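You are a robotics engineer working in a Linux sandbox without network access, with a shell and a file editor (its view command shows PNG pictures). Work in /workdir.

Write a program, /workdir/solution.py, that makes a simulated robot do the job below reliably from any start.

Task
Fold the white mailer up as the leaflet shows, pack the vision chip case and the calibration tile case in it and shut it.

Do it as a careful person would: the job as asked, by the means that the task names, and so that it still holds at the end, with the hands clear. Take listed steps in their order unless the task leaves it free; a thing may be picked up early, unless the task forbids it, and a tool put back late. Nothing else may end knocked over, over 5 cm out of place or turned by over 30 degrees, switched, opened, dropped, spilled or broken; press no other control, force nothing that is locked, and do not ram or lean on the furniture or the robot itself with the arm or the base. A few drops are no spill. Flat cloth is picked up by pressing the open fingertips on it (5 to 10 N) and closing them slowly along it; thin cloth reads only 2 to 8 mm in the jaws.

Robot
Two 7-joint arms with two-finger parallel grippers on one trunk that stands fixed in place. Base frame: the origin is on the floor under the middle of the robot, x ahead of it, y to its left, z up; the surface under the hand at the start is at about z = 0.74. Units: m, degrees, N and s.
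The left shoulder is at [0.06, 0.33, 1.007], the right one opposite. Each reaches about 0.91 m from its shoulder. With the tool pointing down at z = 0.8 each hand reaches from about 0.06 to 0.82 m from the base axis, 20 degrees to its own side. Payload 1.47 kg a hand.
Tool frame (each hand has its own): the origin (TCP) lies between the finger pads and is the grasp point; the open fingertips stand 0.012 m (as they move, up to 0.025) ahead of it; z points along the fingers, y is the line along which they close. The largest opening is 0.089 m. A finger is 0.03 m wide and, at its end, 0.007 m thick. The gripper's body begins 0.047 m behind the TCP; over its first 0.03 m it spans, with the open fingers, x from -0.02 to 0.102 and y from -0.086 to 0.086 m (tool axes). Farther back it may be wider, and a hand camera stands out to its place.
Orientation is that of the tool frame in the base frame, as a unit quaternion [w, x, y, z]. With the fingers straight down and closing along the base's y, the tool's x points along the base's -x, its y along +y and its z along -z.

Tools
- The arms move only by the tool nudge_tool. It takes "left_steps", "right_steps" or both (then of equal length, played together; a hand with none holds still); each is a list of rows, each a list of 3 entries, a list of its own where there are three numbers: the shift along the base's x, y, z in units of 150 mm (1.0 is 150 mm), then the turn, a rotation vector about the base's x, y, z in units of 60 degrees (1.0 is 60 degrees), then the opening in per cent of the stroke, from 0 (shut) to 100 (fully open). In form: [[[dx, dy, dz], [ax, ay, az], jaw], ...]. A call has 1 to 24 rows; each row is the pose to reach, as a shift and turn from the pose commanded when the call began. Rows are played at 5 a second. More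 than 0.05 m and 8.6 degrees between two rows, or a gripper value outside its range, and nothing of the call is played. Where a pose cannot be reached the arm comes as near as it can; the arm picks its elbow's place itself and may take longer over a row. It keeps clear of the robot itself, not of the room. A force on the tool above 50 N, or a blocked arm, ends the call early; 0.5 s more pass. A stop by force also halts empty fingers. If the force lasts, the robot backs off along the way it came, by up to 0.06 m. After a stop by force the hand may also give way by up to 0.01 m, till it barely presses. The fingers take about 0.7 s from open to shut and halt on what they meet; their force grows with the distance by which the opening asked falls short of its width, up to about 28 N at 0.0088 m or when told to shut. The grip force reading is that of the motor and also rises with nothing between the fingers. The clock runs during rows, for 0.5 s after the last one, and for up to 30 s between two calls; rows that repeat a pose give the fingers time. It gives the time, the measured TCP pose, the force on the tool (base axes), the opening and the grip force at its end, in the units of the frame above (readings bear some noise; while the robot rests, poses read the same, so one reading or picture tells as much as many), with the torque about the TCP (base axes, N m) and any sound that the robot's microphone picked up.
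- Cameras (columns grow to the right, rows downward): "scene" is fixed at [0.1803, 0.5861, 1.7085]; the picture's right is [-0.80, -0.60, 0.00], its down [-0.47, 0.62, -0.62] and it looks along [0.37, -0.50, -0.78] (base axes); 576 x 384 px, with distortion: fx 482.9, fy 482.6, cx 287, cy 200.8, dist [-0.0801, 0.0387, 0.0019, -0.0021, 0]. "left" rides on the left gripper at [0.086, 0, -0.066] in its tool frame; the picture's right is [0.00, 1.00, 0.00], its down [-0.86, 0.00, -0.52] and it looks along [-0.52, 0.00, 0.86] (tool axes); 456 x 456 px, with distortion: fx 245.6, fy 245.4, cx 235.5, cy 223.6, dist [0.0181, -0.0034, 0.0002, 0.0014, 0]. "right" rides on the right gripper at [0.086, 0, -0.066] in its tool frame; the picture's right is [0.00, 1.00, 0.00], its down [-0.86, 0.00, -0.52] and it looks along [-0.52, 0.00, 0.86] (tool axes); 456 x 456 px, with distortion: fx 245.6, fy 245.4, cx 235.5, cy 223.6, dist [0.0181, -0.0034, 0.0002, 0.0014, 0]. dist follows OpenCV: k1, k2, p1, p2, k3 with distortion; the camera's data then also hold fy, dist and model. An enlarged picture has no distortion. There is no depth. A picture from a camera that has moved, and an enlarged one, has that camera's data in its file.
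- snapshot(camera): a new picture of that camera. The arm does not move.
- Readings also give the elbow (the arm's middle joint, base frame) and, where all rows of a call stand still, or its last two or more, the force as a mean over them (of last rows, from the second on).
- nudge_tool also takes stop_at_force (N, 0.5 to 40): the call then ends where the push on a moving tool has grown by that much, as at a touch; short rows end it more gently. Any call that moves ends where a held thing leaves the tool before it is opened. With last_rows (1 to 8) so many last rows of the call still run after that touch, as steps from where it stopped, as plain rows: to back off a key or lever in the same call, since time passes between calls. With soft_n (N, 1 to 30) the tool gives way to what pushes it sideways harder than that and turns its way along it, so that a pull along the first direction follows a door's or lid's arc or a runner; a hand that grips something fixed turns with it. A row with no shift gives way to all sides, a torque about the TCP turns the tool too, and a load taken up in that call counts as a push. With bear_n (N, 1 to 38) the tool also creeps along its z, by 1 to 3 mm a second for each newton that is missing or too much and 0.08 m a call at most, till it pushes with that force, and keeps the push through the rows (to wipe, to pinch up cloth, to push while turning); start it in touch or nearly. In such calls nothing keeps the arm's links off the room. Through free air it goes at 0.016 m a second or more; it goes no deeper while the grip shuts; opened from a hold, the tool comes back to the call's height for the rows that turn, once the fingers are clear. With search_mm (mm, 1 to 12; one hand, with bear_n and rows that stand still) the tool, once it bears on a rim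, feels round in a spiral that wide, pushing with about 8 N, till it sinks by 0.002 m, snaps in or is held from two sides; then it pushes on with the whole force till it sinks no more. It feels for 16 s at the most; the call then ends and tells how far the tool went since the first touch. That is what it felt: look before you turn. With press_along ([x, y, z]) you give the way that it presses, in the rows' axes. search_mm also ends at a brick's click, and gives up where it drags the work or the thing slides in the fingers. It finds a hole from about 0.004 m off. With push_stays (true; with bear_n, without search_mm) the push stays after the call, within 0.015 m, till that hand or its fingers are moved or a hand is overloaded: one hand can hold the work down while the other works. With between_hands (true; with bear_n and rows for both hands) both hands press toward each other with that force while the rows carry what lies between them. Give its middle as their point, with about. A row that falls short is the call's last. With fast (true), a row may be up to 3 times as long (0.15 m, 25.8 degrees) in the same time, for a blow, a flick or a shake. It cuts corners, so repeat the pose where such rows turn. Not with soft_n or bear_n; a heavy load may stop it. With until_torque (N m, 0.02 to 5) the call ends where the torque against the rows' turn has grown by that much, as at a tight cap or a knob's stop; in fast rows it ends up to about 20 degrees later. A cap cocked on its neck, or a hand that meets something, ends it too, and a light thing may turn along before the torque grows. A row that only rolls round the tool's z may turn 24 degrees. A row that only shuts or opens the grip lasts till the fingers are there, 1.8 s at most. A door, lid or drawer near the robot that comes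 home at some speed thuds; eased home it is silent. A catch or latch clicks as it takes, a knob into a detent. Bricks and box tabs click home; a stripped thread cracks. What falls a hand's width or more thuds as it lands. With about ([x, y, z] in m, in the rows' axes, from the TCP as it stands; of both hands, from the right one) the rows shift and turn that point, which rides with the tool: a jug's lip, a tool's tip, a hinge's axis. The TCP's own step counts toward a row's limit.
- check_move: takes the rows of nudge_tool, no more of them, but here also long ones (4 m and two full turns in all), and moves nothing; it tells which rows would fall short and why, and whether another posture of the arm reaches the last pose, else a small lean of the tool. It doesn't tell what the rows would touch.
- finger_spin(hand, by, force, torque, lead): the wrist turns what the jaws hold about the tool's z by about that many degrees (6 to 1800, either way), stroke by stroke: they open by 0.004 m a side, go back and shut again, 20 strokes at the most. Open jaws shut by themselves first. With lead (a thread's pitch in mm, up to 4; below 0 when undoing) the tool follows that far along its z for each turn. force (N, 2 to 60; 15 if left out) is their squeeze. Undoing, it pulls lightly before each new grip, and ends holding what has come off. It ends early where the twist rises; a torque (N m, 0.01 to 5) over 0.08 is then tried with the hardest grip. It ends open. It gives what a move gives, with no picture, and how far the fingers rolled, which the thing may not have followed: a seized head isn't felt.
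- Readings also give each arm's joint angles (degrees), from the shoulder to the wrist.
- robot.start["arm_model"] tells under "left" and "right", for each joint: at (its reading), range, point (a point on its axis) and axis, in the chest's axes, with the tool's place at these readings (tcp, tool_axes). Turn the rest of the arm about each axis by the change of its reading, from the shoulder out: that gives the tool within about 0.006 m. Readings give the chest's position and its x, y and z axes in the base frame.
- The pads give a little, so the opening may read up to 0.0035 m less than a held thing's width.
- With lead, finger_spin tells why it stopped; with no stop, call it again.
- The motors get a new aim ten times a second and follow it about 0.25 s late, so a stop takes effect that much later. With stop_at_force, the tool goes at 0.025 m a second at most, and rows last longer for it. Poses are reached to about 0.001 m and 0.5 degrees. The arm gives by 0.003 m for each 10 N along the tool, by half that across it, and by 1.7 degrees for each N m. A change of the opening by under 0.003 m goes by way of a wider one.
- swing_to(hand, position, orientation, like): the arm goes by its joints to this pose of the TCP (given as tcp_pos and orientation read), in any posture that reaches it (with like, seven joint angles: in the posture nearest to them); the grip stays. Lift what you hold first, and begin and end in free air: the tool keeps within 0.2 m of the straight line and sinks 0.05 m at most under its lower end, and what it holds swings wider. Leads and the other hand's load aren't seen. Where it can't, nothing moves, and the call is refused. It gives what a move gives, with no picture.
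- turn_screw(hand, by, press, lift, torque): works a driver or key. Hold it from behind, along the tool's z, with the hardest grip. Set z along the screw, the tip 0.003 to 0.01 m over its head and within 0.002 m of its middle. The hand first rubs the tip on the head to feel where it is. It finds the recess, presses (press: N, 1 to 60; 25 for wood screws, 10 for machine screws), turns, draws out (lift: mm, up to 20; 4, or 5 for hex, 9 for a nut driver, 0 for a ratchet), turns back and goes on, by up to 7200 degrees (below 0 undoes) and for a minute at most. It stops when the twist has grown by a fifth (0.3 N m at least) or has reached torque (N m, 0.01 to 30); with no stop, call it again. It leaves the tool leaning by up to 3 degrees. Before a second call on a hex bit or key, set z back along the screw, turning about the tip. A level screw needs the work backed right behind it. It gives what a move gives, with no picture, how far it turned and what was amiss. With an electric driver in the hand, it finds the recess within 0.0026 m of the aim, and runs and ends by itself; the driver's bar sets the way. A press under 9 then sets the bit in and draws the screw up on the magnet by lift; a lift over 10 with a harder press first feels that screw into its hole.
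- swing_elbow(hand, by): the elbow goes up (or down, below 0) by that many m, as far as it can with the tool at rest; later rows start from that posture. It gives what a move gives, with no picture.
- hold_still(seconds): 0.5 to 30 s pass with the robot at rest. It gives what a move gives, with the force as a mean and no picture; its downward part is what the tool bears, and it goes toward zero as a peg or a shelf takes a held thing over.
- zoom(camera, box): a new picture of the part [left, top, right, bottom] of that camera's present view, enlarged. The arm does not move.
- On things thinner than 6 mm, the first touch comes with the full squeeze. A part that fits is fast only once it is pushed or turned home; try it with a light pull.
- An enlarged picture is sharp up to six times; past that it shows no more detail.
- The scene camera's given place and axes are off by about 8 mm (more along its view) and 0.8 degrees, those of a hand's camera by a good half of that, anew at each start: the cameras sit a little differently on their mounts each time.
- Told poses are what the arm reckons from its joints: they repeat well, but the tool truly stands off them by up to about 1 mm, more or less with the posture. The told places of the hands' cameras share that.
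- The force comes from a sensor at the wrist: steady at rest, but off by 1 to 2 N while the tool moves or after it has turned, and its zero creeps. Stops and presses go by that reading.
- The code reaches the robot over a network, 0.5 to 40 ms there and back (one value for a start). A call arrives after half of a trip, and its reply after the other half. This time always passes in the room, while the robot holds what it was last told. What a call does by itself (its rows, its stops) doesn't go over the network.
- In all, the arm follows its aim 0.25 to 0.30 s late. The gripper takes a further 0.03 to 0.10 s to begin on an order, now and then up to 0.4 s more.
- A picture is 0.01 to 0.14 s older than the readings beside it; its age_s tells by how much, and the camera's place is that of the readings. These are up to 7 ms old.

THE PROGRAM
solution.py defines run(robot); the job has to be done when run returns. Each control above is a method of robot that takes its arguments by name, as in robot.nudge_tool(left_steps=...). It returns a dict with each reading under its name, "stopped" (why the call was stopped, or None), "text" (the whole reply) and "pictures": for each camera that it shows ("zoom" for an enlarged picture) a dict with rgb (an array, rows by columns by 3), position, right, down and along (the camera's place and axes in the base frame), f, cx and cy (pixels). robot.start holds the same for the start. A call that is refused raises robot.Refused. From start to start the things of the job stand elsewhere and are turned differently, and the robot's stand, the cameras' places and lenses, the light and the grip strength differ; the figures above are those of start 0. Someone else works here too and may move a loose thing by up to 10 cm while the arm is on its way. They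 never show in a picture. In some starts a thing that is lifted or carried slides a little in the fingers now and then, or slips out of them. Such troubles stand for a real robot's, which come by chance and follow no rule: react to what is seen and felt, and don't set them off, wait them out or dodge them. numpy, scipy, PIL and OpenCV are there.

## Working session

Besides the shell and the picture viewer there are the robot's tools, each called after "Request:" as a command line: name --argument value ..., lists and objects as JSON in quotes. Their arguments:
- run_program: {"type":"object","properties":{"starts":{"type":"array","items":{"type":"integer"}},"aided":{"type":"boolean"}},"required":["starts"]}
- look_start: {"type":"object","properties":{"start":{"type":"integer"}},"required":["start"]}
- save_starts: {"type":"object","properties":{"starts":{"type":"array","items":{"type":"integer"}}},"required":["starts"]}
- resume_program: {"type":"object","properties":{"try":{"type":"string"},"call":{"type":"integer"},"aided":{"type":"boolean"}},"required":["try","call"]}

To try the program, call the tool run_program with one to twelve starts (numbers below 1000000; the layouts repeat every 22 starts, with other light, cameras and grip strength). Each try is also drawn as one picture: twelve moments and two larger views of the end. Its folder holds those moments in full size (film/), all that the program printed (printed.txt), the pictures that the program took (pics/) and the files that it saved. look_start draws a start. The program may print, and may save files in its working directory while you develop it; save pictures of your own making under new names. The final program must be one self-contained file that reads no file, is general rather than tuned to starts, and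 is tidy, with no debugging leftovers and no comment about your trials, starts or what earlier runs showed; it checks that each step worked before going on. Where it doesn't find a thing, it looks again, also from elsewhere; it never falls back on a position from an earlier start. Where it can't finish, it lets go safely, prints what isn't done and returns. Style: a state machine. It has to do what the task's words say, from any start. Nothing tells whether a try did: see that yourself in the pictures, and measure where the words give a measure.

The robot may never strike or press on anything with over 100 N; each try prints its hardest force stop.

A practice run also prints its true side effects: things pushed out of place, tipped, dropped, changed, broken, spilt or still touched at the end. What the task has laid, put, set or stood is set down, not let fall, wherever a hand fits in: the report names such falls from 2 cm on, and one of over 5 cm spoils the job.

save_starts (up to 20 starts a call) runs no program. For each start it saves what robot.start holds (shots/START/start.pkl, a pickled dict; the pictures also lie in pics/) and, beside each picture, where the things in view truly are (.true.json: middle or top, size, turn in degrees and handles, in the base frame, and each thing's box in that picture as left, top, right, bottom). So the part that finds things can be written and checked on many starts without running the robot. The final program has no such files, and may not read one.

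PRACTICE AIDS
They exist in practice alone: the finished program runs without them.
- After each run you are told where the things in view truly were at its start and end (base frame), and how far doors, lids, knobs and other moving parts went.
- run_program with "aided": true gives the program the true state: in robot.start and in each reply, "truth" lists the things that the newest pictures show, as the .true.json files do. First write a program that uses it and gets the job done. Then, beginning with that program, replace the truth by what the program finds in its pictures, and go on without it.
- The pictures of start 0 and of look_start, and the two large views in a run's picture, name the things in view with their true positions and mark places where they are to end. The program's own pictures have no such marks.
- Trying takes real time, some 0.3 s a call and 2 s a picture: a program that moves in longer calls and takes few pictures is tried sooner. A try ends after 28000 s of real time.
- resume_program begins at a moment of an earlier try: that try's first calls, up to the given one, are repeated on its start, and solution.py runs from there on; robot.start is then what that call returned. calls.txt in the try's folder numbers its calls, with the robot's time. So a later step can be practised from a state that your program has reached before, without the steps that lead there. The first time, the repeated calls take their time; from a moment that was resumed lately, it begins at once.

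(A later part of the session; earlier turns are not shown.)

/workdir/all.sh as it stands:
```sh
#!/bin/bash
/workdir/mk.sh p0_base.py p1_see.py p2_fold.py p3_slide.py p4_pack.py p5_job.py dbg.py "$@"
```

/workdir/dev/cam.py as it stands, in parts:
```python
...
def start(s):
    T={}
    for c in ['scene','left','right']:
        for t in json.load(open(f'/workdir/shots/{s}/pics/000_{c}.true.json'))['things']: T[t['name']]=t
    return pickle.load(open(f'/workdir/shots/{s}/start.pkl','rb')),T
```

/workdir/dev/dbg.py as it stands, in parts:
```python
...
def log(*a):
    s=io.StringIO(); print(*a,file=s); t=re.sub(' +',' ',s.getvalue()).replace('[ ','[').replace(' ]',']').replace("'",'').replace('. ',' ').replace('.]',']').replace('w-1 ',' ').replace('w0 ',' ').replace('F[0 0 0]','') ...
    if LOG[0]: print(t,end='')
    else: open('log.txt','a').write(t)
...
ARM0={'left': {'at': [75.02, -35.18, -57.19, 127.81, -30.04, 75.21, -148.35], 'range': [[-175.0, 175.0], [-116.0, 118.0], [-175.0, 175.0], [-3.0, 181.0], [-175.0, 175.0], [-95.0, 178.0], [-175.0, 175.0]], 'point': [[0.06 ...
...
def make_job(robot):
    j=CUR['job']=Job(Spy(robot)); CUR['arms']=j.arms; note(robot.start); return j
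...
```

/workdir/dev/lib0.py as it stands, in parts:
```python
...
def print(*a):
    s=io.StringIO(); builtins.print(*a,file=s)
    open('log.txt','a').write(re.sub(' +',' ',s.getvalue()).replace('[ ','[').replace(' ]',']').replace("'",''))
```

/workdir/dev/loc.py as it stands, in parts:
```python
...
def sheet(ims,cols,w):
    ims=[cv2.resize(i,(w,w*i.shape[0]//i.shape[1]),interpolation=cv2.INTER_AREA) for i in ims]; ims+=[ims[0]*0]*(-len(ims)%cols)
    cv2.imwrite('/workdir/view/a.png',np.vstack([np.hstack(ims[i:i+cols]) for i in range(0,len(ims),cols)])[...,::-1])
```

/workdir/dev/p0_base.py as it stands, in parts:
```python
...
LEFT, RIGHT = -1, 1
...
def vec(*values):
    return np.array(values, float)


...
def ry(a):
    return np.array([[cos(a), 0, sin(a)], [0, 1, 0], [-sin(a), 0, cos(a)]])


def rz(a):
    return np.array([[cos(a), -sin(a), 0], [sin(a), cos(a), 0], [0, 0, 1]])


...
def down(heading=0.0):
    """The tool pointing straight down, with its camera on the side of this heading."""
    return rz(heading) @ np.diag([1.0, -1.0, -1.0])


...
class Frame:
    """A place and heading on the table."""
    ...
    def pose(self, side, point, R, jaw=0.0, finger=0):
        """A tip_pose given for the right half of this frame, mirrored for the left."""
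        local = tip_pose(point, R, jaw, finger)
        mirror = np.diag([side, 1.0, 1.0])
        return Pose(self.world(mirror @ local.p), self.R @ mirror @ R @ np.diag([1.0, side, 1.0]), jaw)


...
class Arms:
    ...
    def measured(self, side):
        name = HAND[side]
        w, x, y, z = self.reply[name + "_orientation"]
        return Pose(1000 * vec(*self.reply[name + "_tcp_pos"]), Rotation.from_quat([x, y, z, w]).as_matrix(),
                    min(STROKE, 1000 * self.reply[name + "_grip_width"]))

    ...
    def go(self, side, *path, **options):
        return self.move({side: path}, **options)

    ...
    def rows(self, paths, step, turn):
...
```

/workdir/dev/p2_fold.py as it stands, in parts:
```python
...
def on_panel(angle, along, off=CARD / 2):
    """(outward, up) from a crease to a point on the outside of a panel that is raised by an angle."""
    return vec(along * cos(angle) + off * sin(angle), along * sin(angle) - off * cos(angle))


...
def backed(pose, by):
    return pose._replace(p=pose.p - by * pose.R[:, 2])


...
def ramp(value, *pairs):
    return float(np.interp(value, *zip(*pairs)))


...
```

View /workdir/view/a.png

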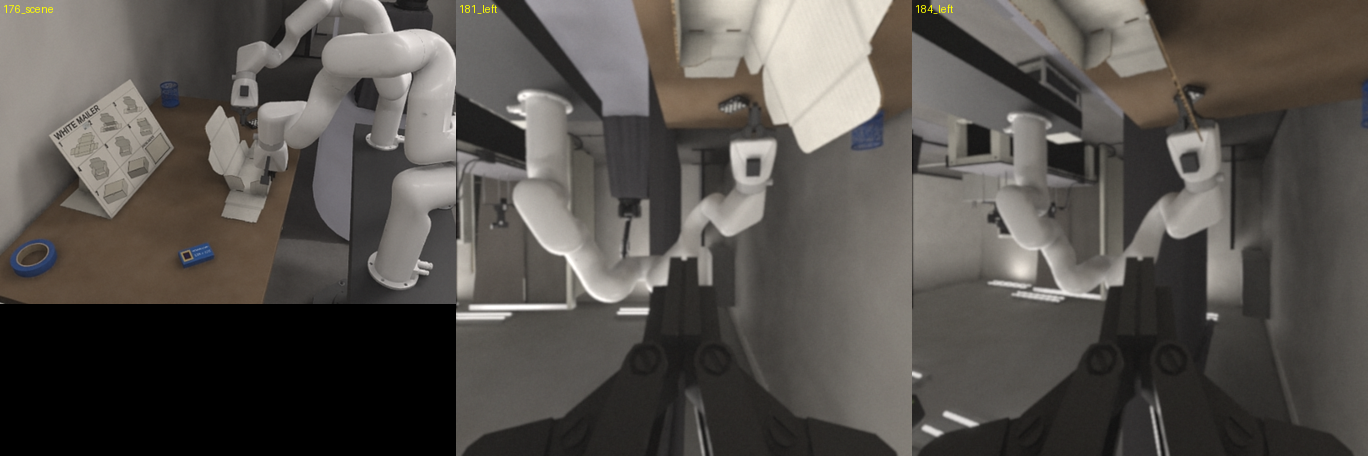

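```bash
cd /workdir; cat > /tmp/p.py <<'E'
import cv2,json,numpy as np
ims=[]
for n in ('181','184'):
    im=cv2.imread(f'runs/047_start23/pics/{n}_left.png'); im=np.uint8(255*(im/255)**.55); im=cv2.resize(im,None,fx=1.6,fy=1.6,interpolation=cv2.INTER_CUBIC)
    for k in range(0,456,50): cv2.putText(im,str(k),(int(k*1.6),12),0,.4,(0,0,255)); cv2.putText(im,str(k),(0,int(k*1.6)),0,.4,(0,0,255)); cv2.line(im,(int(k*1.6),0),(int(k*1.6),20),(0,0,255))
    ims.append(im); print(json.load(open(f'runs/047_start23/pics/{n}_left.json')))
cv2.imwrite('view/a.png',np.hstack(ims))
E
python3 /tmp/p.py; ls shots | head -50 | tr '\n' ' '; ls shots/1 shots/1/pics; python3 -c "
import json;print([ (t['name'],t.get('centre')) for t in json.load(open('shots/1/pics/000_scene.true.json'))][:3])" 2>&1 | head -5
```

```text
{'position': [0.4503, 0.3513, 1.0579], 'right': [1.0, 0.0002, -0.0035], 'down': [0.0035, 0.0215, 0.9998], 'along': [0.0003, -0.9998, 0.0215], 'f': 245.6, 'cx': 235.5, 'cy': 223.6, 'fy': 245.4, 'dist': [0.0181, -0.0034, 0.0002, 0.0014, 0], 'model': 'radial', 'age_s': 0.025}
{'position': [0.6842, 0.2955, 1.0586], 'right': [0.9402, -0.3407, -0.0061], 'down': [0.0121, 0.0156, 0.9998], 'along': [-0.3406, -0.94, 0.0189], 'f': 245.6, 'cx': 235.5, 'cy': 223.6, 'fy': 245.4, 'dist': [0.0181, -0.0034, 0.0002, 0.0014, 0], 'model': 'radial', 'age_s': 0.049}
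0 1 10 11 12 13 14 15 16 17 18 19 2 3 4 5 6 7 8 9 shots/1:
pics
start.pkl

shots/1/pics:
000_left.json
000_left.png
000_left.true.json
000_right.json
000_right.png
000_right.true.json
000_scene.json
000_scene.png
000_scene.true.json
Traceback (most recent call last):
  File "<string>", line 2, in <module>
    import json;print([ (t['name'],t.get('centre')) for t in json.load(open('shots/1/pics/000_scene.true.json'))][:3])
                         ~^^^^^^^^
TypeError: string indices must be integers, not 'str'
```

View /workdir/view/a.png

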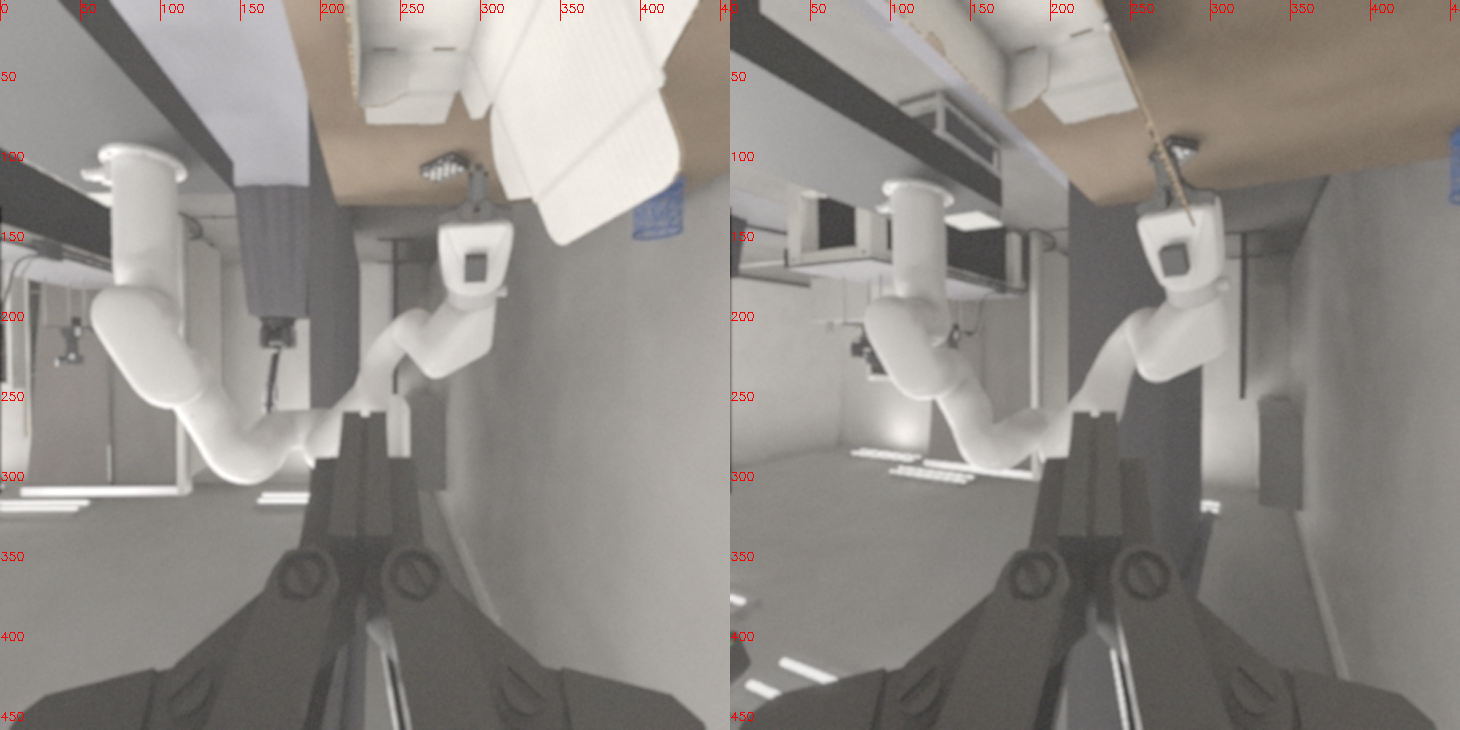

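```bash
cd /workdir; cat > /tmp/p.py <<'E'
exec(open('/workdir/dev/loc.py').read())
import json,glob
# rectified top views of the scene pictures: the table's corners
ims=[]
for s in range(20):
    d=pickle.load(open(f'/workdir/shots/{s}/start.pkl','rb')); p=d['pictures']['scene']
    xs=np.arange(250,1100,5.); ys=np.arange(-750,-250,5.)
    P=np.stack(np.broadcast_arrays(xs[:,None],ys[None,:],740.),2)-1000*vec(*p['position'])
    L=P@vec(p['right'],p['down'],p['along']).T
    K=np.array([[p['f'],0,p['cx']],[0,p['fy'],p['cy']],[0,0,1]])
    px=cv2.projectPoints(L.reshape(-1,3),np.zeros(3),np.zeros(3),K,vec(*p['dist']))[0].reshape(len(xs),len(ys),2)
    im=cv2.remap(p['rgb'],np.float32(px),None,cv2.INTER_LINEAR); im=np.uint8(255*(im/255)**.6)
    for y in (-600,-550,-500): cv2.line(im,(int((y+750)/5),0),(int((y+750)/5),170),(255,0,0))
    cv2.putText(im,str(s),(2,12),0,.4,(255,255,0)); ims.append(im)
sheet(ims,10,150)
E
python3 /tmp/p.py; grep -n "class Sim" -A40 dev/sim.py | head -90
```

```text
79:class Sim:
80-    Refused=Refused
81-    def __init__(s,x=520,y=0,yaw=-90,edge=440,yc=0,sets=None,latch=(),cases=None):
82-        cases=cases or {'vision chip case':((85,48,18),(650,400,53)),'calibration tile case':((70,52,18),(650,-380,135))}; s.cases=cases
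83-        s.m=m=mujoco.MjModel.from_xml_string(build(edge/1000,yc/1000,cases)); s.d=d=mujoco.MjData(m); s.edge=edge
84-        d.joint('floor').qpos[:]=[x/1000,y/1000,.74,*wq(rz(yaw))]
85-        s.names=list(TN); s.ji=np.array([m.joint(n).id for n in s.names]); s.qi=m.jnt_qposadr[s.ji]; s.w=m.jnt_stiffness[s.ji].copy()
86-        s.peak=np.zeros(16); s.set=np.zeros(16)
87-        for n,v in (sets or {}).items():
88-            for i,k in enumerate(s.names):
89-                if k==n or k.split(' ',1)[-1]==n:
90-                    v=v if isinstance(v,tuple) else (v,v); s.set[i]=v[1]; s.peak[i]=v[1]/.63+8; d.qpos[s.qi[i]]=np.radians(v[0])
91-        for h in latch: d.eq_active[m.equality(h+' latch').id]=1
92-        s.q={};s.cmd={};s.jaw={};s.g={};s.hits={};s.frames=[];s.msg=[];s.every=None;s.next=0;s.view=(35,30,.55);s.span={h:[] for h in ARM}
93-        for h,a in ARM.items():
94-            s.q[h]=a['q0'].copy(); s.cmd[h]=(a['T'].copy(),a['R'].copy()); s.jaw[h]=s.g[h]=.04445
95-            for f in (1,-1): d.joint(f'{h}y{f}').qpos=.04445; d.joint(f'{h}z{f}').qpos=-.0123
96-        s.ai={h:m.actuator(h+'0').id for h in ARM}; s.gn=[m.geom(i).name for i in range(m.ngeom)]
97-        s.own=np.array([{2:0,4:1}.get(c,-1) for c in m.geom_contype])
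98-        mujoco.mj_forward(m,d); s.play(s.q,.2); s.start=s.reply(); s.start['arm_model']=ARM
99-    def angles(s): return dict(zip(s.names,np.degrees(s.d.qpos[s.qi])))
100-    def crease(s,dt):
101-        m,d=s.m,s.d; th=np.degrees(d.qpos[s.qi]); s.peak=np.maximum(s.peak,th)
102-        fast=.5*np.maximum(0,s.peak-11); s.set=np.maximum(s.set,fast); s.set+=np.maximum(0,.63*(th-8)*(th>12)-s.set)*dt/3.5
103-        m.jnt_stiffness[s.ji]=s.w*np.interp(s.peak,[13,30,60],[.225,.225,.19])/np.radians(np.maximum(12,s.peak-fast)); m.qpos_spring[s.qi]=np.radians(s.set)
104-        for h in ARM:
105-            e=m.equality(h+' latch').id
106-            if not d.eq_active[e] and np.linalg.norm(d.site(h+' inner').xpos-d.site(h+' slot').xpos)<.002: d.eq_active[e]=1; s.msg.append('heard: a click')
107-    def forces(s):
108-        m,d=s.m,s.d;F=np.zeros((2,3));f=np.zeros(6)
109-        if d.ncon:
110-          G=d.contact.geom
111-          for i in np.nonzero((s.own[G]>=0).any(1))[0]:
112-            mujoco.mj_contactForce(m,d,i,f); w=d.contact.frame[i].reshape(3,3).T@f[:3]; a,b=G[i]
113-            if s.own[a]>=0: F[s.own[a]]-=w
114-            if s.own[b]>=0: F[s.own[b]]+=w
115-            if s.own[a]<0: a,b=b,a
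116-            if not any(k in s.gn[a] for k in(' pad',' fin')) or s.own[b]>=0:
117-                k=(s.gn[a],s.gn[b]); o=s.hits.get(k,(round(d.time,1),0)); s.hits[k]=(o[0],max(o[1],round(float(f[0]),1)))
118-        s.F=.7*getattr(s,'F',F)+.3*F; return dict(zip(('left','right'),s.F))
119-    def play(s,q,T,stop=None):
```

View /workdir/view/a.png

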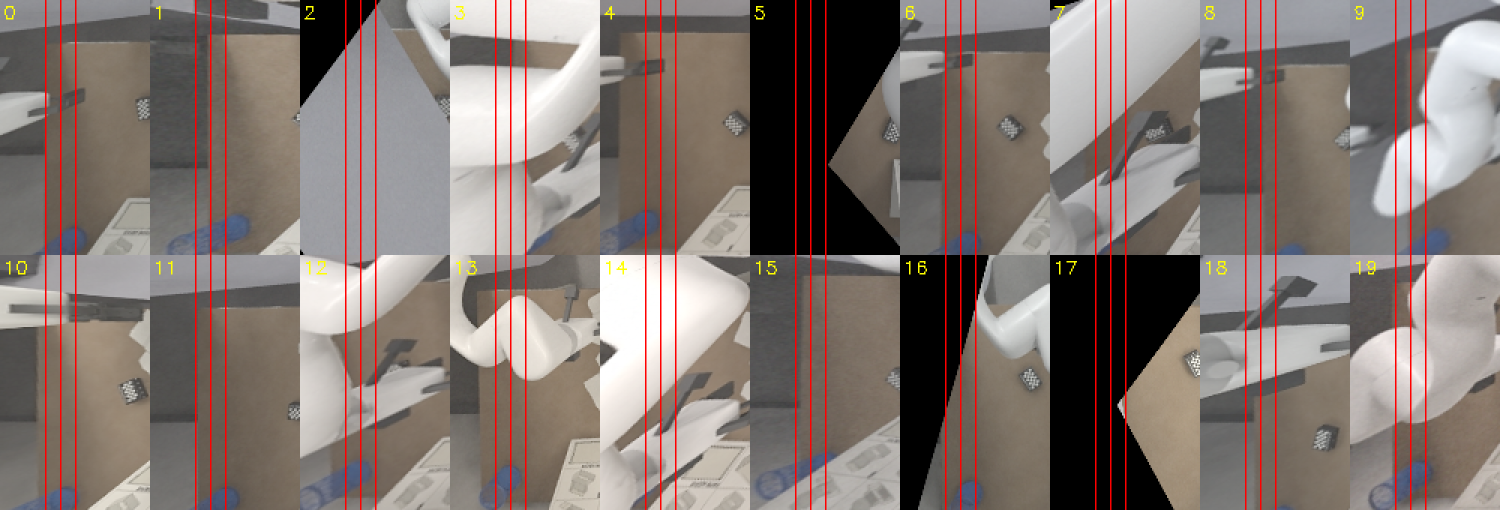

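```bash
cd /workdir; cat > dev/e16.py <<'E'

def chain(model, angles):
    R, shift, pts = np.eye(3), vec(0, 0, 1007), []
    for point, axis, turn in zip(model["point"], model["axis"], vec(*angles) - model["at"]):
        point, axis = R @ vec(*point) * 1000 + shift, R @ axis
        pts.append(point)
        about = Rotation.from_rotvec(axis * turn, degrees=True).as_matrix()
        R, shift = about @ R, about @ (shift - point) + point
    return pts
def run(robot):
    LOG[0]=2
    j=make_job(robot); A=j.arms; box=Frame(491,20,-90); side=RIGHT; end=1; wall=62
    def pusher(angle, gap=0.0):
        out, inward = on_panel(angle, ramp(angle, (0, 45), (90, 38)), ramp(angle, (0, 14), (90, 13)) + gap)
        R = rz(-end * ramp(angle, (0, -10), (30, -5), (140, 35))) @ ry(40) @ down()
        return box.pose(side, (100 + out, end * (wall - inward), ramp(angle, (0, 16), (90, 23))), R)
    def tell():
        r=A.reply; c=chain(ARM0['right'],r['right_joint angles']); log(np.round(r['right_joint angles']),c[3].round(),c[5].round(),A.measured(RIGHT).p.round())
    tell()
    for row in A.rows({RIGHT:[backed(pusher(0, 14), 80), pusher(0, 14)]},25,5):
        try: A.go(RIGHT,row[RIGHT])
        except Trouble as t: pass
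        tell()
E
./all.sh e16.py
```

```text
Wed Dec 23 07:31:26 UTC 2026
```

Request:
resume_program --try "046_start23" --call 140

```text
start 23: the program ran to its end; ended at 315 s after 10 calls; force stops 0; side effects: loan box front is still touched; picture: runs/048_start23/film.png
truly, at the start (base frame, m): white mailer middle [0.48, 0.093, 0.741], turned -74.0 degrees; vision chip case middle [0.533, 0.376, 0.749], turned -141.0 degrees; white mailer inside top [0.484, 0.094, 0.743], turned -74.0 degrees; calibration tile case middle [0.644, -0.192, 0.749], turned 48.0 degrees; white mailer right front ear middle [0.429, -0.053, 0.741], turned to -0.0 degrees (shut 90.0, open 0.0); white mailer left inner wall middle [0.427, 0.286, 0.741], turned to 0.0 degrees (shut 90.0, open 0.0); white mailer left wall top middle [0.435, 0.254, 0.741], turned to 0.0 degrees (shut 90.0, open 0.0); white mailer left front ear middle [0.362, 0.19, 0.741], turned to -0.0 degrees (shut 90.0, open 0.0); white mailer left outer wall middle [0.445, 0.222, 0.741], turned to -0.0 degrees (shut 90.0, open 0.0); white mailer right wall top middle [0.525, -0.069, 0.741], turned to 0.0 degrees (shut 90.0, open 0.0); white mailer right outer wall middle [0.516, -0.037, 0.741], turned to -0.0 degrees (shut 90.0, open 0.0); white mailer right inner wall middle [0.534, -0.101, 0.741], turned to 0.0 degrees (shut 90.0, open 0.0); white mailer front wall middle [0.394, 0.069, 0.741], turned to 0.0 degrees (shut 90.0, open 0.0); white mailer left back ear middle [0.532, 0.238, 0.741], turned to 0.0 degrees (shut 90.0, open 0.0); white mailer right back ear middle [0.599, -0.005, 0.741], turned to 0.0 degrees (shut 90.0, open 0.0); white mailer left lid wing middle [0.622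, 0.251, 0.741], turned to 0.0 degrees (shut 90.0, open 0.0)
truly, at the end (base frame, m): white mailer middle [0.492, 0.019, 0.742], turned -90.0 degrees; vision chip case middle [0.564, 0.42, 0.749], turned -141.0 degrees; white mailer inside top [0.496, 0.019, 0.743], turned -90.0 degrees; calibration tile case middle [0.568, -0.334, 0.749], turned 48.0 degrees; white mailer right back ear middle [0.563, -0.107, 0.769], turned to 1.4 degrees (shut 90.0, open 0.0); white mailer front wall middle [0.433, 0.019, 0.772], turned to 89.3 degrees (shut 90.0, open 0.0); white mailer left front ear middle [0.459, 0.119, 0.771], turned to 89.7 degrees (shut 90.0, open 0.0); white mailer right lid wing middle [0.598, -0.095, 0.851], turned to 0.0 degrees (shut 90.0, open 0.0); white mailer right wall top middle [0.493, -0.148, 0.742], turned to -0.1 degrees (shut 90.0, open 0.0); white mailer right outer wall middle [0.493, -0.115, 0.742], turned to 0.2 degrees (shut 90.0, open 0.0); white mailer right inner wall middle [0.493, -0.182, 0.742], turned to -0.0 degrees (shut 90.0, open 0.0); white mailer left outer wall middle [0.492, 0.153, 0.742], turned to 0.3 degrees (shut 90.0, open 0.0); white mailer left back ear middle [0.539, 0.123, 0.779], turned to 81.9 degrees (shut 90.0, open 0.0); white mailer right front ear middle [0.459, -0.08, 0.771], turned to 92.2 degrees (shut 90.0, open 0.0); white mailer back wall middle [0.564, 0.02, 0.77], turned to 66.9 degrees (shut 90.0, open 0.0); white mailer left wall top middle [0.492, 0.187, 0.742], turned to -0.0 degrees (shut 90.0, open 0.0)
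truly, parts that move: white mailer right front ear turns from 90 (shut) to 0 (open) degrees: -0 at the start, -28.9 to 162.2 on the way, 92.2 at the end; white mailer left inner wall turns from 90 (shut) to 0 (open) degrees: 0 at the start, 0 to 0 on the way, -0 at the end; white mailer left wall top turns from 90 (shut) to 0 (open) degrees: 0 at the start, 0 to 0 on the way, -0 at the end; white mailer left front ear turns from 90 (shut) to 0 (open) degrees: -0 at the start, -28.9 to 159 on the way, 89.7 at the end; white mailer left outer wall turns from 90 (shut) to 0 (open) degrees: -0 at the start, -0 to 0.7 on the way, 0.3 at the end; white mailer right wall top turns from 90 (shut) to 0 (open) degrees: 0 at the start, -0.1 to 0 on the way, -0.1 at the end; white mailer right outer wall turns from 90 (shut) to 0 (open) degrees: -0 at the start, -0 to 0.5 on the way, 0.2 at the end; white mailer right inner wall turns from 90 (shut) to 0 (open) degrees: 0 at the start, 0 to 0 on the way, -0 at the end
[-14 -2 23 134 28 48 79] [101 -319 1302] [404 -276 1129] [480 -204 893]
[-15 4 22 130 30 48 75] [130 -328 1296] [429 -284 1118] [499 -201 884]
[-16 9 22 126 32 49 71] [156 -336 1289] [453 -293 1106] [517 -199 874]
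[-16 15 22 121 32 50 68] [182 -345 1278] [477 -300 1094] [537 -196 865]
[-20 21 25 116 32 52 65] [207 -359 1264] [502 -312 1078] [556 -194 855]
 j right [-20 26 25 111 32 54 63] [0.231, -0.3682, 1.2481]
[-20 26 25 111 32 54 63] [231 -368 1248] [526 -320 1064] [575 -192 845]
 ! 311.6 [the right forearm leant on something, up to 20 N, stopped in row 1 (right hand): the arm was blocked (forearm on something outside); the commanded pose is now the measured one]
[-15 30 18 106 36 57 59] [246 -362 1237] [545 -326 1055] [588 -192 838]
[-14 32 19 105 37 55 58] [258 -361 1227] [548 -315 1036] [590 -178 822]
[-13 34 20 106 37 53 58] [264 -358 1222] [546 -302 1021] [588 -166 805]
[-12 36 20 106 38 50 57] [271 -355 1216] [544 -288 1005] [586 -152 790]
[-10 38 20 106 39 48 57] [278 -351 1209] [542 -275 990] [584 -140 775]
```

```bash
cd /workdir; grep -n "" runs/046_start37/log.txt | sed -n '/raise the front wall/,/fold the left ears/p' | cut -c1-200; grep -n "" runs/040_start25/log.txt | sed -n '/raise the front wall/,/fold the left ears/p' | cut -c1-200;  for d in runs/046*; do echo $d; sed -n '/raise the front wall/,/fold the left ears/p' $d/log.txt | grep -E "^(hold|140|162)" | head -3| cut -c1-140; done
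```

```text
35:== raise the front wall -11.0 16.0
36: j right [29 -57 30 176 14 44 -49] [-0.145, -0.4139, 1.206]
37: press [0 0 -3] [-1.9 1.1 7.4]
38: press [-0.6 0.3 -6] [-2.5 1.3 13.4]
39: press [-1.3 0.7 -9] [-3.4 3.2 19.8]
40: press [-2.3 1.6 -11.4] [-4.2 2.5 23.8]
41:hold 197.4 l[-35 12 8] F[-2.8 -4.5 23.8] r[67 -115 41]w34 F[0.2 0.1 -0.3] @394,22,-90 
42:edge 199.2 l[-35 12 8] F[-3 -4.7 23.6] r[68 -98 -1]w34 F[0.1 -0.2 0.1] @394,22,-90 
43:140 204.6 l[-35 11 8] F[1.1 0.9 19.8] r[62 -16 43]w34 F[0.4 -1.8 4.1] @399,20,-87 back=72 front=130
44: ! 210.4 [stopped in row 24 (left hand): the force on the tool passed its limit at 50 N (the readings are from after the stop); the commanded pose is now the me]
45:TROUBLE a move was stopped in row 24 (left hand): the force on the tool passed its limit at 50 N (the readings are from after the stop); the commanded pose is now the measured one
46: look8 231.0 [403.2 19.6 -84.1] err [-0.8 -0.4 -0.1] mis0.003 back=71/70 front=83/81
47:== fold the left ears in 3.0 5.0
41:== raise the front wall 37.0 10.0
42: j right [-26 -37 96 163 -0 1 -15] [-0.078, -0.2051, 1.2391]
43: j left [-15 23 43 137 9 17 107] [0.214, 0.333, 1.262]
44: j right [-26 -37 96 163 -0 1 -15] [-0.078, -0.2051, 1.2391]
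45: j left [-14 24 42 137 8 16 108] [0.2169, 0.3318, 1.2599]
46: j right [-26 -37 96 163 -0 1 -15] [-0.078, -0.2051, 1.2391]
47: press [0 0 -3] [-1.9 1 7.4]
48: j left [-14 24 42 137 8 16 108] [0.2169, 0.3318, 1.2599]
49: j right [-26 -37 96 163 -0 1 -15] [-0.078, -0.2051, 1.2391]
50: press [-0.6 0.3 -6] [-2.9 1.4 11.9]
51: j left [-14 24 42 137 8 16 108] [0.2169, 0.3318, 1.2599]
52: j right [-26 -37 96 163 -0 1 -15] [-0.078, -0.2051, 1.2391]
53: press [-1.4 0.7 -9] [-4.3 1.5 18.3]
54: j left [-14 24 42 137 8 16 108] [0.2169, 0.3318, 1.2599]
55: j right [-26 -37 96 163 -0 1 -15] [-0.078, -0.2051, 1.2391]
56: press [-2.7 1.1 -11.9] [-4.2 0.8 23.5]
57:hold 173.8 l[-36 12 7] F[-2 -4.9 24] r[65 -114 41]w34 F[0 0.2 1.1] @442,20,-90 
58: j left [-14 24 42 137 8 16 108] [0.2169, 0.3318, 1.2599]
59: j right [-44 -41 113 160 -2 -8 -11] [-0.053, -0.1511, 1.2159]
60:edge 175.5 l[-36 12 7] F[-2.2 -4.7 24.5] r[65 -98 -1]w34 F[-0 -0.2 1.2] @442,20,-90 
61: j left [-14 24 42 137 8 15 108] [0.2169, 0.3318, 1.2599]
62: j right [-40 -23 94 156 -8 6 -26] [0.003, -0.214, 1.275]
63:60 177.5 l[-37 13 8] F[-0.1 -0.8 21.3] r[62 -77 49]w35 F[0.6 -4.4 -0.6] @445,19,-88 back=71 front=52
64: j left [-14 23 42 137 8 15 108] [0.216, 0.3319, 1.2609]
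65: j right [-53 -14 100 150 -10 14 -32] [0.0521, -0.2341, 1.2891]
66: ! 178.9 [stopped in row 5 (left hand): the force on the tool passed its limit at 50 N (the readings are from after the stop); the commanded pose is now the mea]
67:TROUBLE a move was stopped in row 5 (left hand): the force on the tool passed its limit at 50 N (the readings are from after the stop); the commanded pose is now the measured one
68: j right [-53 -14 100 150 -10 14 -32] [0.052, -0.233, 1.288]
69: look7 199.9 [468.5 26.1 -77.3] err [0.5 0.1 -0.3] mis0.001 back=70/69 front=35/34
70:TROUBLE still to do: raise the front wall
71:== raise the front wall 1.0 5.0
72:landed 215.1 l[-180 82 0] F[-0.6 -0.2 2] r[181 -80 0] F[0.7 -1.5 4.2] @468,26,-77 back=69? front=34
73:in 216.4 l[-170 68 -0] F[-2.2 2.1 2.3] r[170 -68 0] F[2 -5.8 8.2] @468,26,-78 
74:there 219.4 l[-170 68 0] F[-3 0.3 2.8] r[169 -68 0] F[3.2 2.7 5.3] @443,20,-90 back=66
75: look8 229.5 [442.8 20.3 -90.5] err [0.8 0.3 0.5] mis0.001 back=67/66
76: j right [26 -42 20 172 -0 34 -46] [-0.0929, -0.385, 1.2561]
77: j right [-26 -34 92 161 -20 3 1] [-0.066, -0.2081, 1.2479]
78: j right [-26 -34 92 161 -20 3 1] [-0.066, -0.2089, 1.2478]
79: j right [-26 -34 92 161 -20 3 1] [-0.066, -0.2089, 1.2478]
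80: press [0 0 -3] [-0.9 1 5.1]
81: j right [-26 -34 92 161 -20 3 1] [-0.066, -0.2089, 1.2478]
82: press [-0.3 0.3 -6] [-2.8 1 10.4]
83: j right [-26 -34 92 161 -20 3 1] [-0.066, -0.2089, 1.2478]
84: press [-1.1 0.6 -9] [-4.2 1.4 16.1]
85: j right [-26 -34 92 161 -20 3 1] [-0.066, -0.2089, 1.2478]
86: press [-2.3 1 -12] [-5.6 1.8 21.7]
87: j right [-26 -34 92 161 -20 3 1] [-0.066, -0.2089, 1.2478]
88: press [-4 1.5 -13.9] [-5 2.8 25]
89: j right [-26 -34 92 161 -20 3 1] [-0.066, -0.2089, 1.2478]
90: press [-5.4 2.4 -14.7] [-2.6 1 24.9]
91:hold 244.8 l[-37 12 8] F[-0.8 -2.7 24.6] r[65 -114 41]w34 F[0.6 1.4 0.8] @443,19,-91 
92: j right [-44 -41 108 159 -20 -6 5] [-0.0531, -0.1511, 1.216]
93:edge 246.5 l[-37 12 8] F[-1.1 -2.4 24.9] r[65 -98 -0]w34 F[1 0.7 2.8] @443,19,-91 front=17
94: j right [-42 -20 92 154 -26 8 -11] [0.02, -0.224, 1.2819]
95:60 248.5 l[-37 13 8] F[-0.7 -2.1 24.5] r[64 -70 50]w34 F[0.7 -1.4 -0.6] @443,19,-91 front=59
96: j right [-82 -16 124 144 -9 11 -35] [0.0871, -0.2139, 1.2799]
97: j right [-88 -19 131 143 -6 9 -39] [0.0959, -0.203, 1.2741]
98:162 256.0 l[-37 12 8] F[0.2 0.3 22.7] r[62 -7 29]w36 F[2.3 -9.2 11.3] @446,19,-89 front=149 lfe=-36 rfe=-36
99: j right [-89 -19 131 142 -6 9 -38] [0.097, -0.2, 1.272]
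100:rest 264.5 l[-37 13 8] F[-0.2 0.3 22.6] r[63 -58 95]w34 F[0.6 0.9 -0.3] @446,19,-89 front=90 lfe=-24 rfe=-24
101: look9 273.7 [445.2 20.3 -88.9] err [0.2 0.3 0.1] mis0.002 back=67/66 front=93/90
102:pinch 283.6 l[-215 -10 130] F[-0 -0.3 0.1] r[37 -59 32]w3 F[-0.1 -0.2 0.1] @445,20,-89 
103:hold 285.4 l[-215 -11 130] F[0.3 -0.1 -0.1] r[37 -59 31]w3 F[0.5 -2.1 8.9] @491,20,-90 
104: look10 291.8 [491.5 20.7 -89.7] err [0.5 0.7 0.3] mis0.002 back=66/66 front=93/90
105:== fold the left ears in -7.0 22.0
runs/046_start22
hold 171.1 l[-35 10 8] F[-1.7 -4 22.5] r[66 -116 41]w34 F[-0.1 0.3 -0.2] @441,21,-90 
140 178.4 l[-35 10 8] F[1.2 1.6 19] r[63 -19 42]w34 F[-0.6 -1.8 4.3] @447,20,-87 back=72 front=128
162 183.8 l[-35 10 8] F[1.3 2.5 18.7] r[62 -12 30]w36 F[-0.4 -8.9 10] @447,20,-87 front=145 lfe=-23 rfe=-23
runs/046_start23
hold 196.4 l[-36 12 7] F[-4.4 -3.4 24.9] r[66 -115 41]w34 F[-0.2 -0.3 -0.7] @442,22,-90 
140 203.4 l[-36 12 8] F[-2.2 0.5 21.9] r[63 -13 42]w34 F[-0.7 -2.7 3.7] @445,21,-88 back=72 front=132
162 208.8 l[-36 10 8] F[-3.4 1.4 21.3] r[63 -9 29]w35 F[1.1 -9.6 9.5] @447,21,-88 front=147 lfe=-28 rfe=-28
runs/046_start26
hold 225.0 l[-39 11 8] F[-1.1 -3.4 24.6] r[62 -116 41]w34 F[-0.2 0.4 -0.2] @440,21,-90 
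140 232.2 l[-39 11 7] F[0.8 0.9 22.1] r[60 -15 42]w34 F[-0.3 -1.6 4.1] @444,20,-88 back=73 front=131
162 237.5 l[-39 11 7] F[0.5 1.3 21.8] r[59 -10 29]w36 F[1.2 -8.6 9.6] @444,20,-88 front=147 lfe=-28 rfe=-28
runs/046_start33
hold 209.3 l[-36 12 8] F[-1 -4.4 24] r[64 -116 41]w34 F[-0.3 0.3 0.2] @491,21,-89 
140 216.4 l[-36 11 8] F[1 1.3 21.3] r[61 -14 43]w34 F[-1.5 -1 4.1] @495,20,-87 back=72 front=131
162 221.8 l[-36 11 8] F[1 2.2 19.9] r[61 -8 30]w36 F[0.9 -8.5 10.1] @495,20,-87 front=147 lfe=-28 rfe=-28
runs/046_start34
hold 177.6 l[-36 11 8] F[-1.1 -5.1 23.8] r[65 -115 41]w34 F[-1 -0.7 0.7] @442,21,-90 
140 184.7 l[-36 11 8] F[-0.9 -1.7 21.7] r[61 -13 42]w34 F[-1.3 -2 4.5] @445,20,-88 back=73 front=133
162 190.0 l[-36 10 8] F[-0.5 0 20.4] r[61 -11 28]w36 F[0.6 -8.5 8.7] @448,20,-87 front=146 lfe=-26 rfe=-26
runs/046_start36
hold 178.0 l[-36 13 8] F[-2.6 -4.7 23.6] r[65 -114 42]w34 F[0.1 0.5 0.6] @443,21,-90 
140 185.2 l[-35 11 8] F[1.2 0.6 19.9] r[61 -17 43]w34 F[-0.8 -1.4 4.5] @449,20,-87 back=71 front=129
162 190.6 l[-36 12 8] F[1.4 1.4 19.2] r[61 -11 29]w36 F[0.6 -8.9 9.9] @449,20,-87 front=146 lfe=-25 rfe=-25
runs/046_start37
hold 197.4 l[-35 12 8] F[-2.8 -4.5 23.8] r[67 -115 41]w34 F[0.2 0.1 -0.3] @394,22,-90 
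140 204.6 l[-35 11 8] F[1.1 0.9 19.8] r[62 -16 43]w34 F[0.4 -1.8 4.1] @399,20,-87 back=72 front=130
runs/046_start38
hold 175.3 l[-35 13 8] F[-1.5 -3.5 23.2] r[65 -114 41]w34 F[0.2 0.2 0.1] @490,22,-90 
140 182.4 l[-35 12 8] F[0.4 0.3 21.2] r[63 -13 43]w34 F[-0.8 -1.9 3.6] @494,21,-88 back=72 front=132
162 187.7 l[-35 12 8] F[0.3 1.1 20.1] r[63 -8 30]w36 F[1.3 -10.5 11.2] @495,21,-88 front=148 lfe=-29 rfe=-29
runs/046_start39
hold 228.5 l[-38 10 7] F[-1.5 -3.2 25.3] r[63 -118 41]w34 F[-0.1 0 -0.2] @491,21,-90 
140 235.6 l[-38 10 7] F[-0.7 0.2 22.8] r[61 -14 43]w34 F[-0.6 -1.8 3.8] @494,20,-89 front=130
162 241.0 l[-38 9 7] F[-0.5 0.6 22.4] r[60 -11 30]w36 F[1.4 -9.4 9.9] @495,20,-88 front=146 lfe=-26 rfe=-26
runs/046_start41
hold 183.9 l[-36 13 8] F[-1.5 -3.6 22.6] r[64 -115 41]w34 F[0.6 -0.3 1.2] @390,20,-90 
140 191.0 l[-36 12 8] F[0.7 1.3 18.6] r[61 -13 43]w34 F[-0.6 -1.8 4.8] @394,19,-88 back=71 front=131
162 196.4 l[-36 13 8] F[0.5 2.2 18.9] r[60 -11 29]w36 F[1.3 -9.8 10.3] @395,19,-87 front=147 lfe=-28 rfe=-28
```

```bash
cd /workdir; for d in runs/046*; do echo $d; grep -E "^(home|all| ! .*click)" $d/log.txt | sed -E 's/[lr]\[[^]]*\](w[0-9]*)? F\[[^]]*\]//g' | cut -c1-200; done; grep -n "" runs/046_start41/log.txt | sed -n '/pack the vision/,/pack the calib/p' | cut -c1-200
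```

```text
runs/046_start22
 ! 377.7 [heard: click, click]
home 380.8   @487,16,-90 ri=86 rt=94
 ! 463.6 [heard: click, click]
home 466.7   @492,21,-90 li=86 lt=94
all 761.0   @491,150,-90 back=91 front=89 lbe=90 lfe=90 li=87 lo=90 lt=92 lw=89 lid=91 rbe=90? rfe=90? ri=87? ro=90? rt=92 rw=89 tuck=88
runs/046_start23
 ! 438.0 [heard: click, click]
home 440.9   @489,16,-90 ri=86 rt=94
 ! 522.8 [heard: click, click]
home 525.6   @493,21,-90 li=87 lt=93
all 833.1   @491,150,-90 back=91 front=89 lbe=90 lfe=90 li=88 lo=90 lt=92 lw=90 lid=91 rbe=90? rfe=90? ri=87? ro=90? rt=92 rw=89 tuck=88
runs/046_start26
 ! 428.9 [heard: click, click]
home 432.6   @485,15,-91 ri=86 rt=94
 ! 508.2 [heard: click, click]
home 515.5   @492,18,-90 li=91 lt=89
all 792.2   @496,146,-91 back=91 front=89 lbe=90 lfe=90 li=91 lo=90 lt=89 lw=89 lid=91 rbe=90? rfe=90? ri=87? ro=90? rt=92 rw=90 tuck=88
runs/046_start33
 ! 408.0 [heard: click, click]
home 411.1   @500,16,-90 ri=86 rt=94
 ! 493.2 [heard: click, click]
home 496.1   @506,21,-90 li=86 lt=94
all 772.6   @503,152,-90 back=91 front=89 lbe=90 lfe=90 li=87 lo=90 lt=92 lw=90 lid=91 rbe=90? rfe=90? ri=87? ro=90? rt=92 rw=89 tuck=88
runs/046_start34
 ! 389.7 [heard: click, click]
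home 393.3   @488,17,-90 ri=86 rt=94
 ! 473.0 [heard: click, click]
home 475.9   @492,20,-90 li=88 lt=92
all 753.8   @495,149,-90 back=91 front=89 lbe=90 lfe=90 li=88 lo=90 lt=91 lw=89 lid=91 rbe=90? rfe=90? ri=87? ro=90? rt=92 rw=90 tuck=88
runs/046_start36
 ! 383.7 [heard: click, click]
home 387.6   @487,17,-90 ri=86 rt=94
 ! 471.1 [heard: click, click]
home 474.2   @493,21,-90 li=86 lt=94
all 761.1   @492,151,-91 back=91 front=89 lbe=90 lfe=90 li=87 lo=90 lt=92 lw=89 lid=91 rbe=90? rfe=90? ri=86? ro=90? rt=93 rw=89 tuck=88
runs/046_start37
 ! 393.2 [heard: click, click]
home 395.5   @486,17,-90 ri=94 rt=85
 ! 478.0 [heard: click, click]
home 481.1   @492,21,-90 li=87 lt=93
all 756.7   @494,152,-90 back=90 front=90 lbe=90 lfe=90 li=87 lo=90 lt=92 lw=91 lid=92 rbe=90? rfe=90? ri=94 ro=90? rt=85 rw=90 tuck=87
runs/046_start38
 ! 377.0 [heard: click, click]
home 380.8   @503,16,-90 ri=86 rt=94
 ! 462.3 [heard: click, click]
home 465.3   @507,21,-90 li=87 lt=94
all 750.9   @506,150,-90 back=91 front=90 lbe=90 lfe=90 li=87 lo=90 lt=92 lw=89 lid=92 rbe=90? rfe=90? ri=86? ro=90? rt=93 rw=90 tuck=88
runs/046_start39
 ! 434.8 [heard: click, click]
home 438.7   @500,18,-90 ri=86 rt=94
 ! 528.0 [heard: click, click]
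home 531.9   @506,20,-90 li=87 lt=94
all 809.2   @505,148,-90 back=91 front=89 lbe=90 lfe=90 li=87 lo=90 lt=92 lw=89 lid=91 rbe=90? rfe=90? ri=87? ro=90? rt=93 rw=89 tuck=88
runs/046_start41
 ! 389.9 [heard: click, click]
home 393.8   @488,16,-90 ri=86 rt=94
 ! 478.1 [heard: click, click]
home 481.2   @492,19,-90 li=89 lt=92
all 818.4   @493,149,-90 back=91 front=90 lbe=90 lfe=90 li=88 lo=90 lt=91 lw=90 lid=92 rbe=90? rfe=90? ri=86? ro=90? rt=93 rw=92 tuck=88
140:== pack the vision chip case -17.0 -5.0
141: case15 blue mis0.01 [550.7 364.6 9.8] err [0.7 -0.4 -0.2]
142: ! 502.1 [left hand out of reach, approached as far as the arm can: row 1]
143: case16 blue mis0.02 [552.2 366.1 9.8] err [2.2 1.1 -0.2]
144:grip 509.9 l[-348 62 6]w48 F[-0.1 -0.5 2.5] r[213 -10 130] F[-0.1 0.1 -0.2] @491,18,-90 
145: ! 515.0 [stopped in row 23 (left hand): the held thing left the tool; the commanded pose is now the measured one]
146:TROUBLE a move was stopped in row 23 (left hand): the held thing left the tool; the commanded pose is now the measured one
147: look17 534.6 [493.4 18.9 -90.1] err [2.4 0.9 -0.1] mis0.001 back=89/88
148: case18 blue mis0.04 [493.5 246.1 178.4] err [1.5 0.1 -1.6]
149:TROUBLE still to do: pack the vision chip case
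150:== pack the vision chip case 8.0 -2.0
151: case19 blue mis0.04 [491.4 246 179.4] err [-0.6 0 -0.6]
152: ! 542.9 [left hand out of reach, approached as far as the arm can: row 1]
153:on 547.9 l[-228 1 18] F[0 0.1 0.3] r[278 9 285] F[-0 -0.1 0.2] @491,18,-90 
154:drawn 550.0 l[-278 2 18] F[1.4 -0.3 4] r[278 9 285] F[-0 -0.5 0.4] @491,18,-90 
155: ! 556.9 [left hand out of reach, approached as far as the arm can: row 1]
156: case20 blue mis0.02 [494.7 298.9 179.3] err [2.7 0.9 -0.7]
157:grip 564.3 l[-281 4 6]w48 F[0.1 0.2 0] r[278 9 285] F[-0.2 0 0.2] @491,18,-90 
158:over 569.7 l[-36 5 78]w48 F[-0.1 0.5 -0.5] r[278 9 285] F[0 0.1 0.4] @491,18,-90 
159:down 574.6 l[-36 6 7]w48 F[0 0 0.3] r[278 9 285] F[0 0 0.1] @491,18,-90 
160:off 577.2 l[-36 6 102]w55 F[-0.2 -0.1 0.1] r[278 9 285] F[0.2 -0.3 0] @491,18,-90 
161: look21 586.4 [493.2 18.7 -90.2] err [2.2 0.7 -0.2] mis0.003 back=89/88
162: case22 blue mis0.03 [500.8 55 -179.8] err [0.8 1 0.2]
163:== pack the calibration tile case 36.0 -2.0
```

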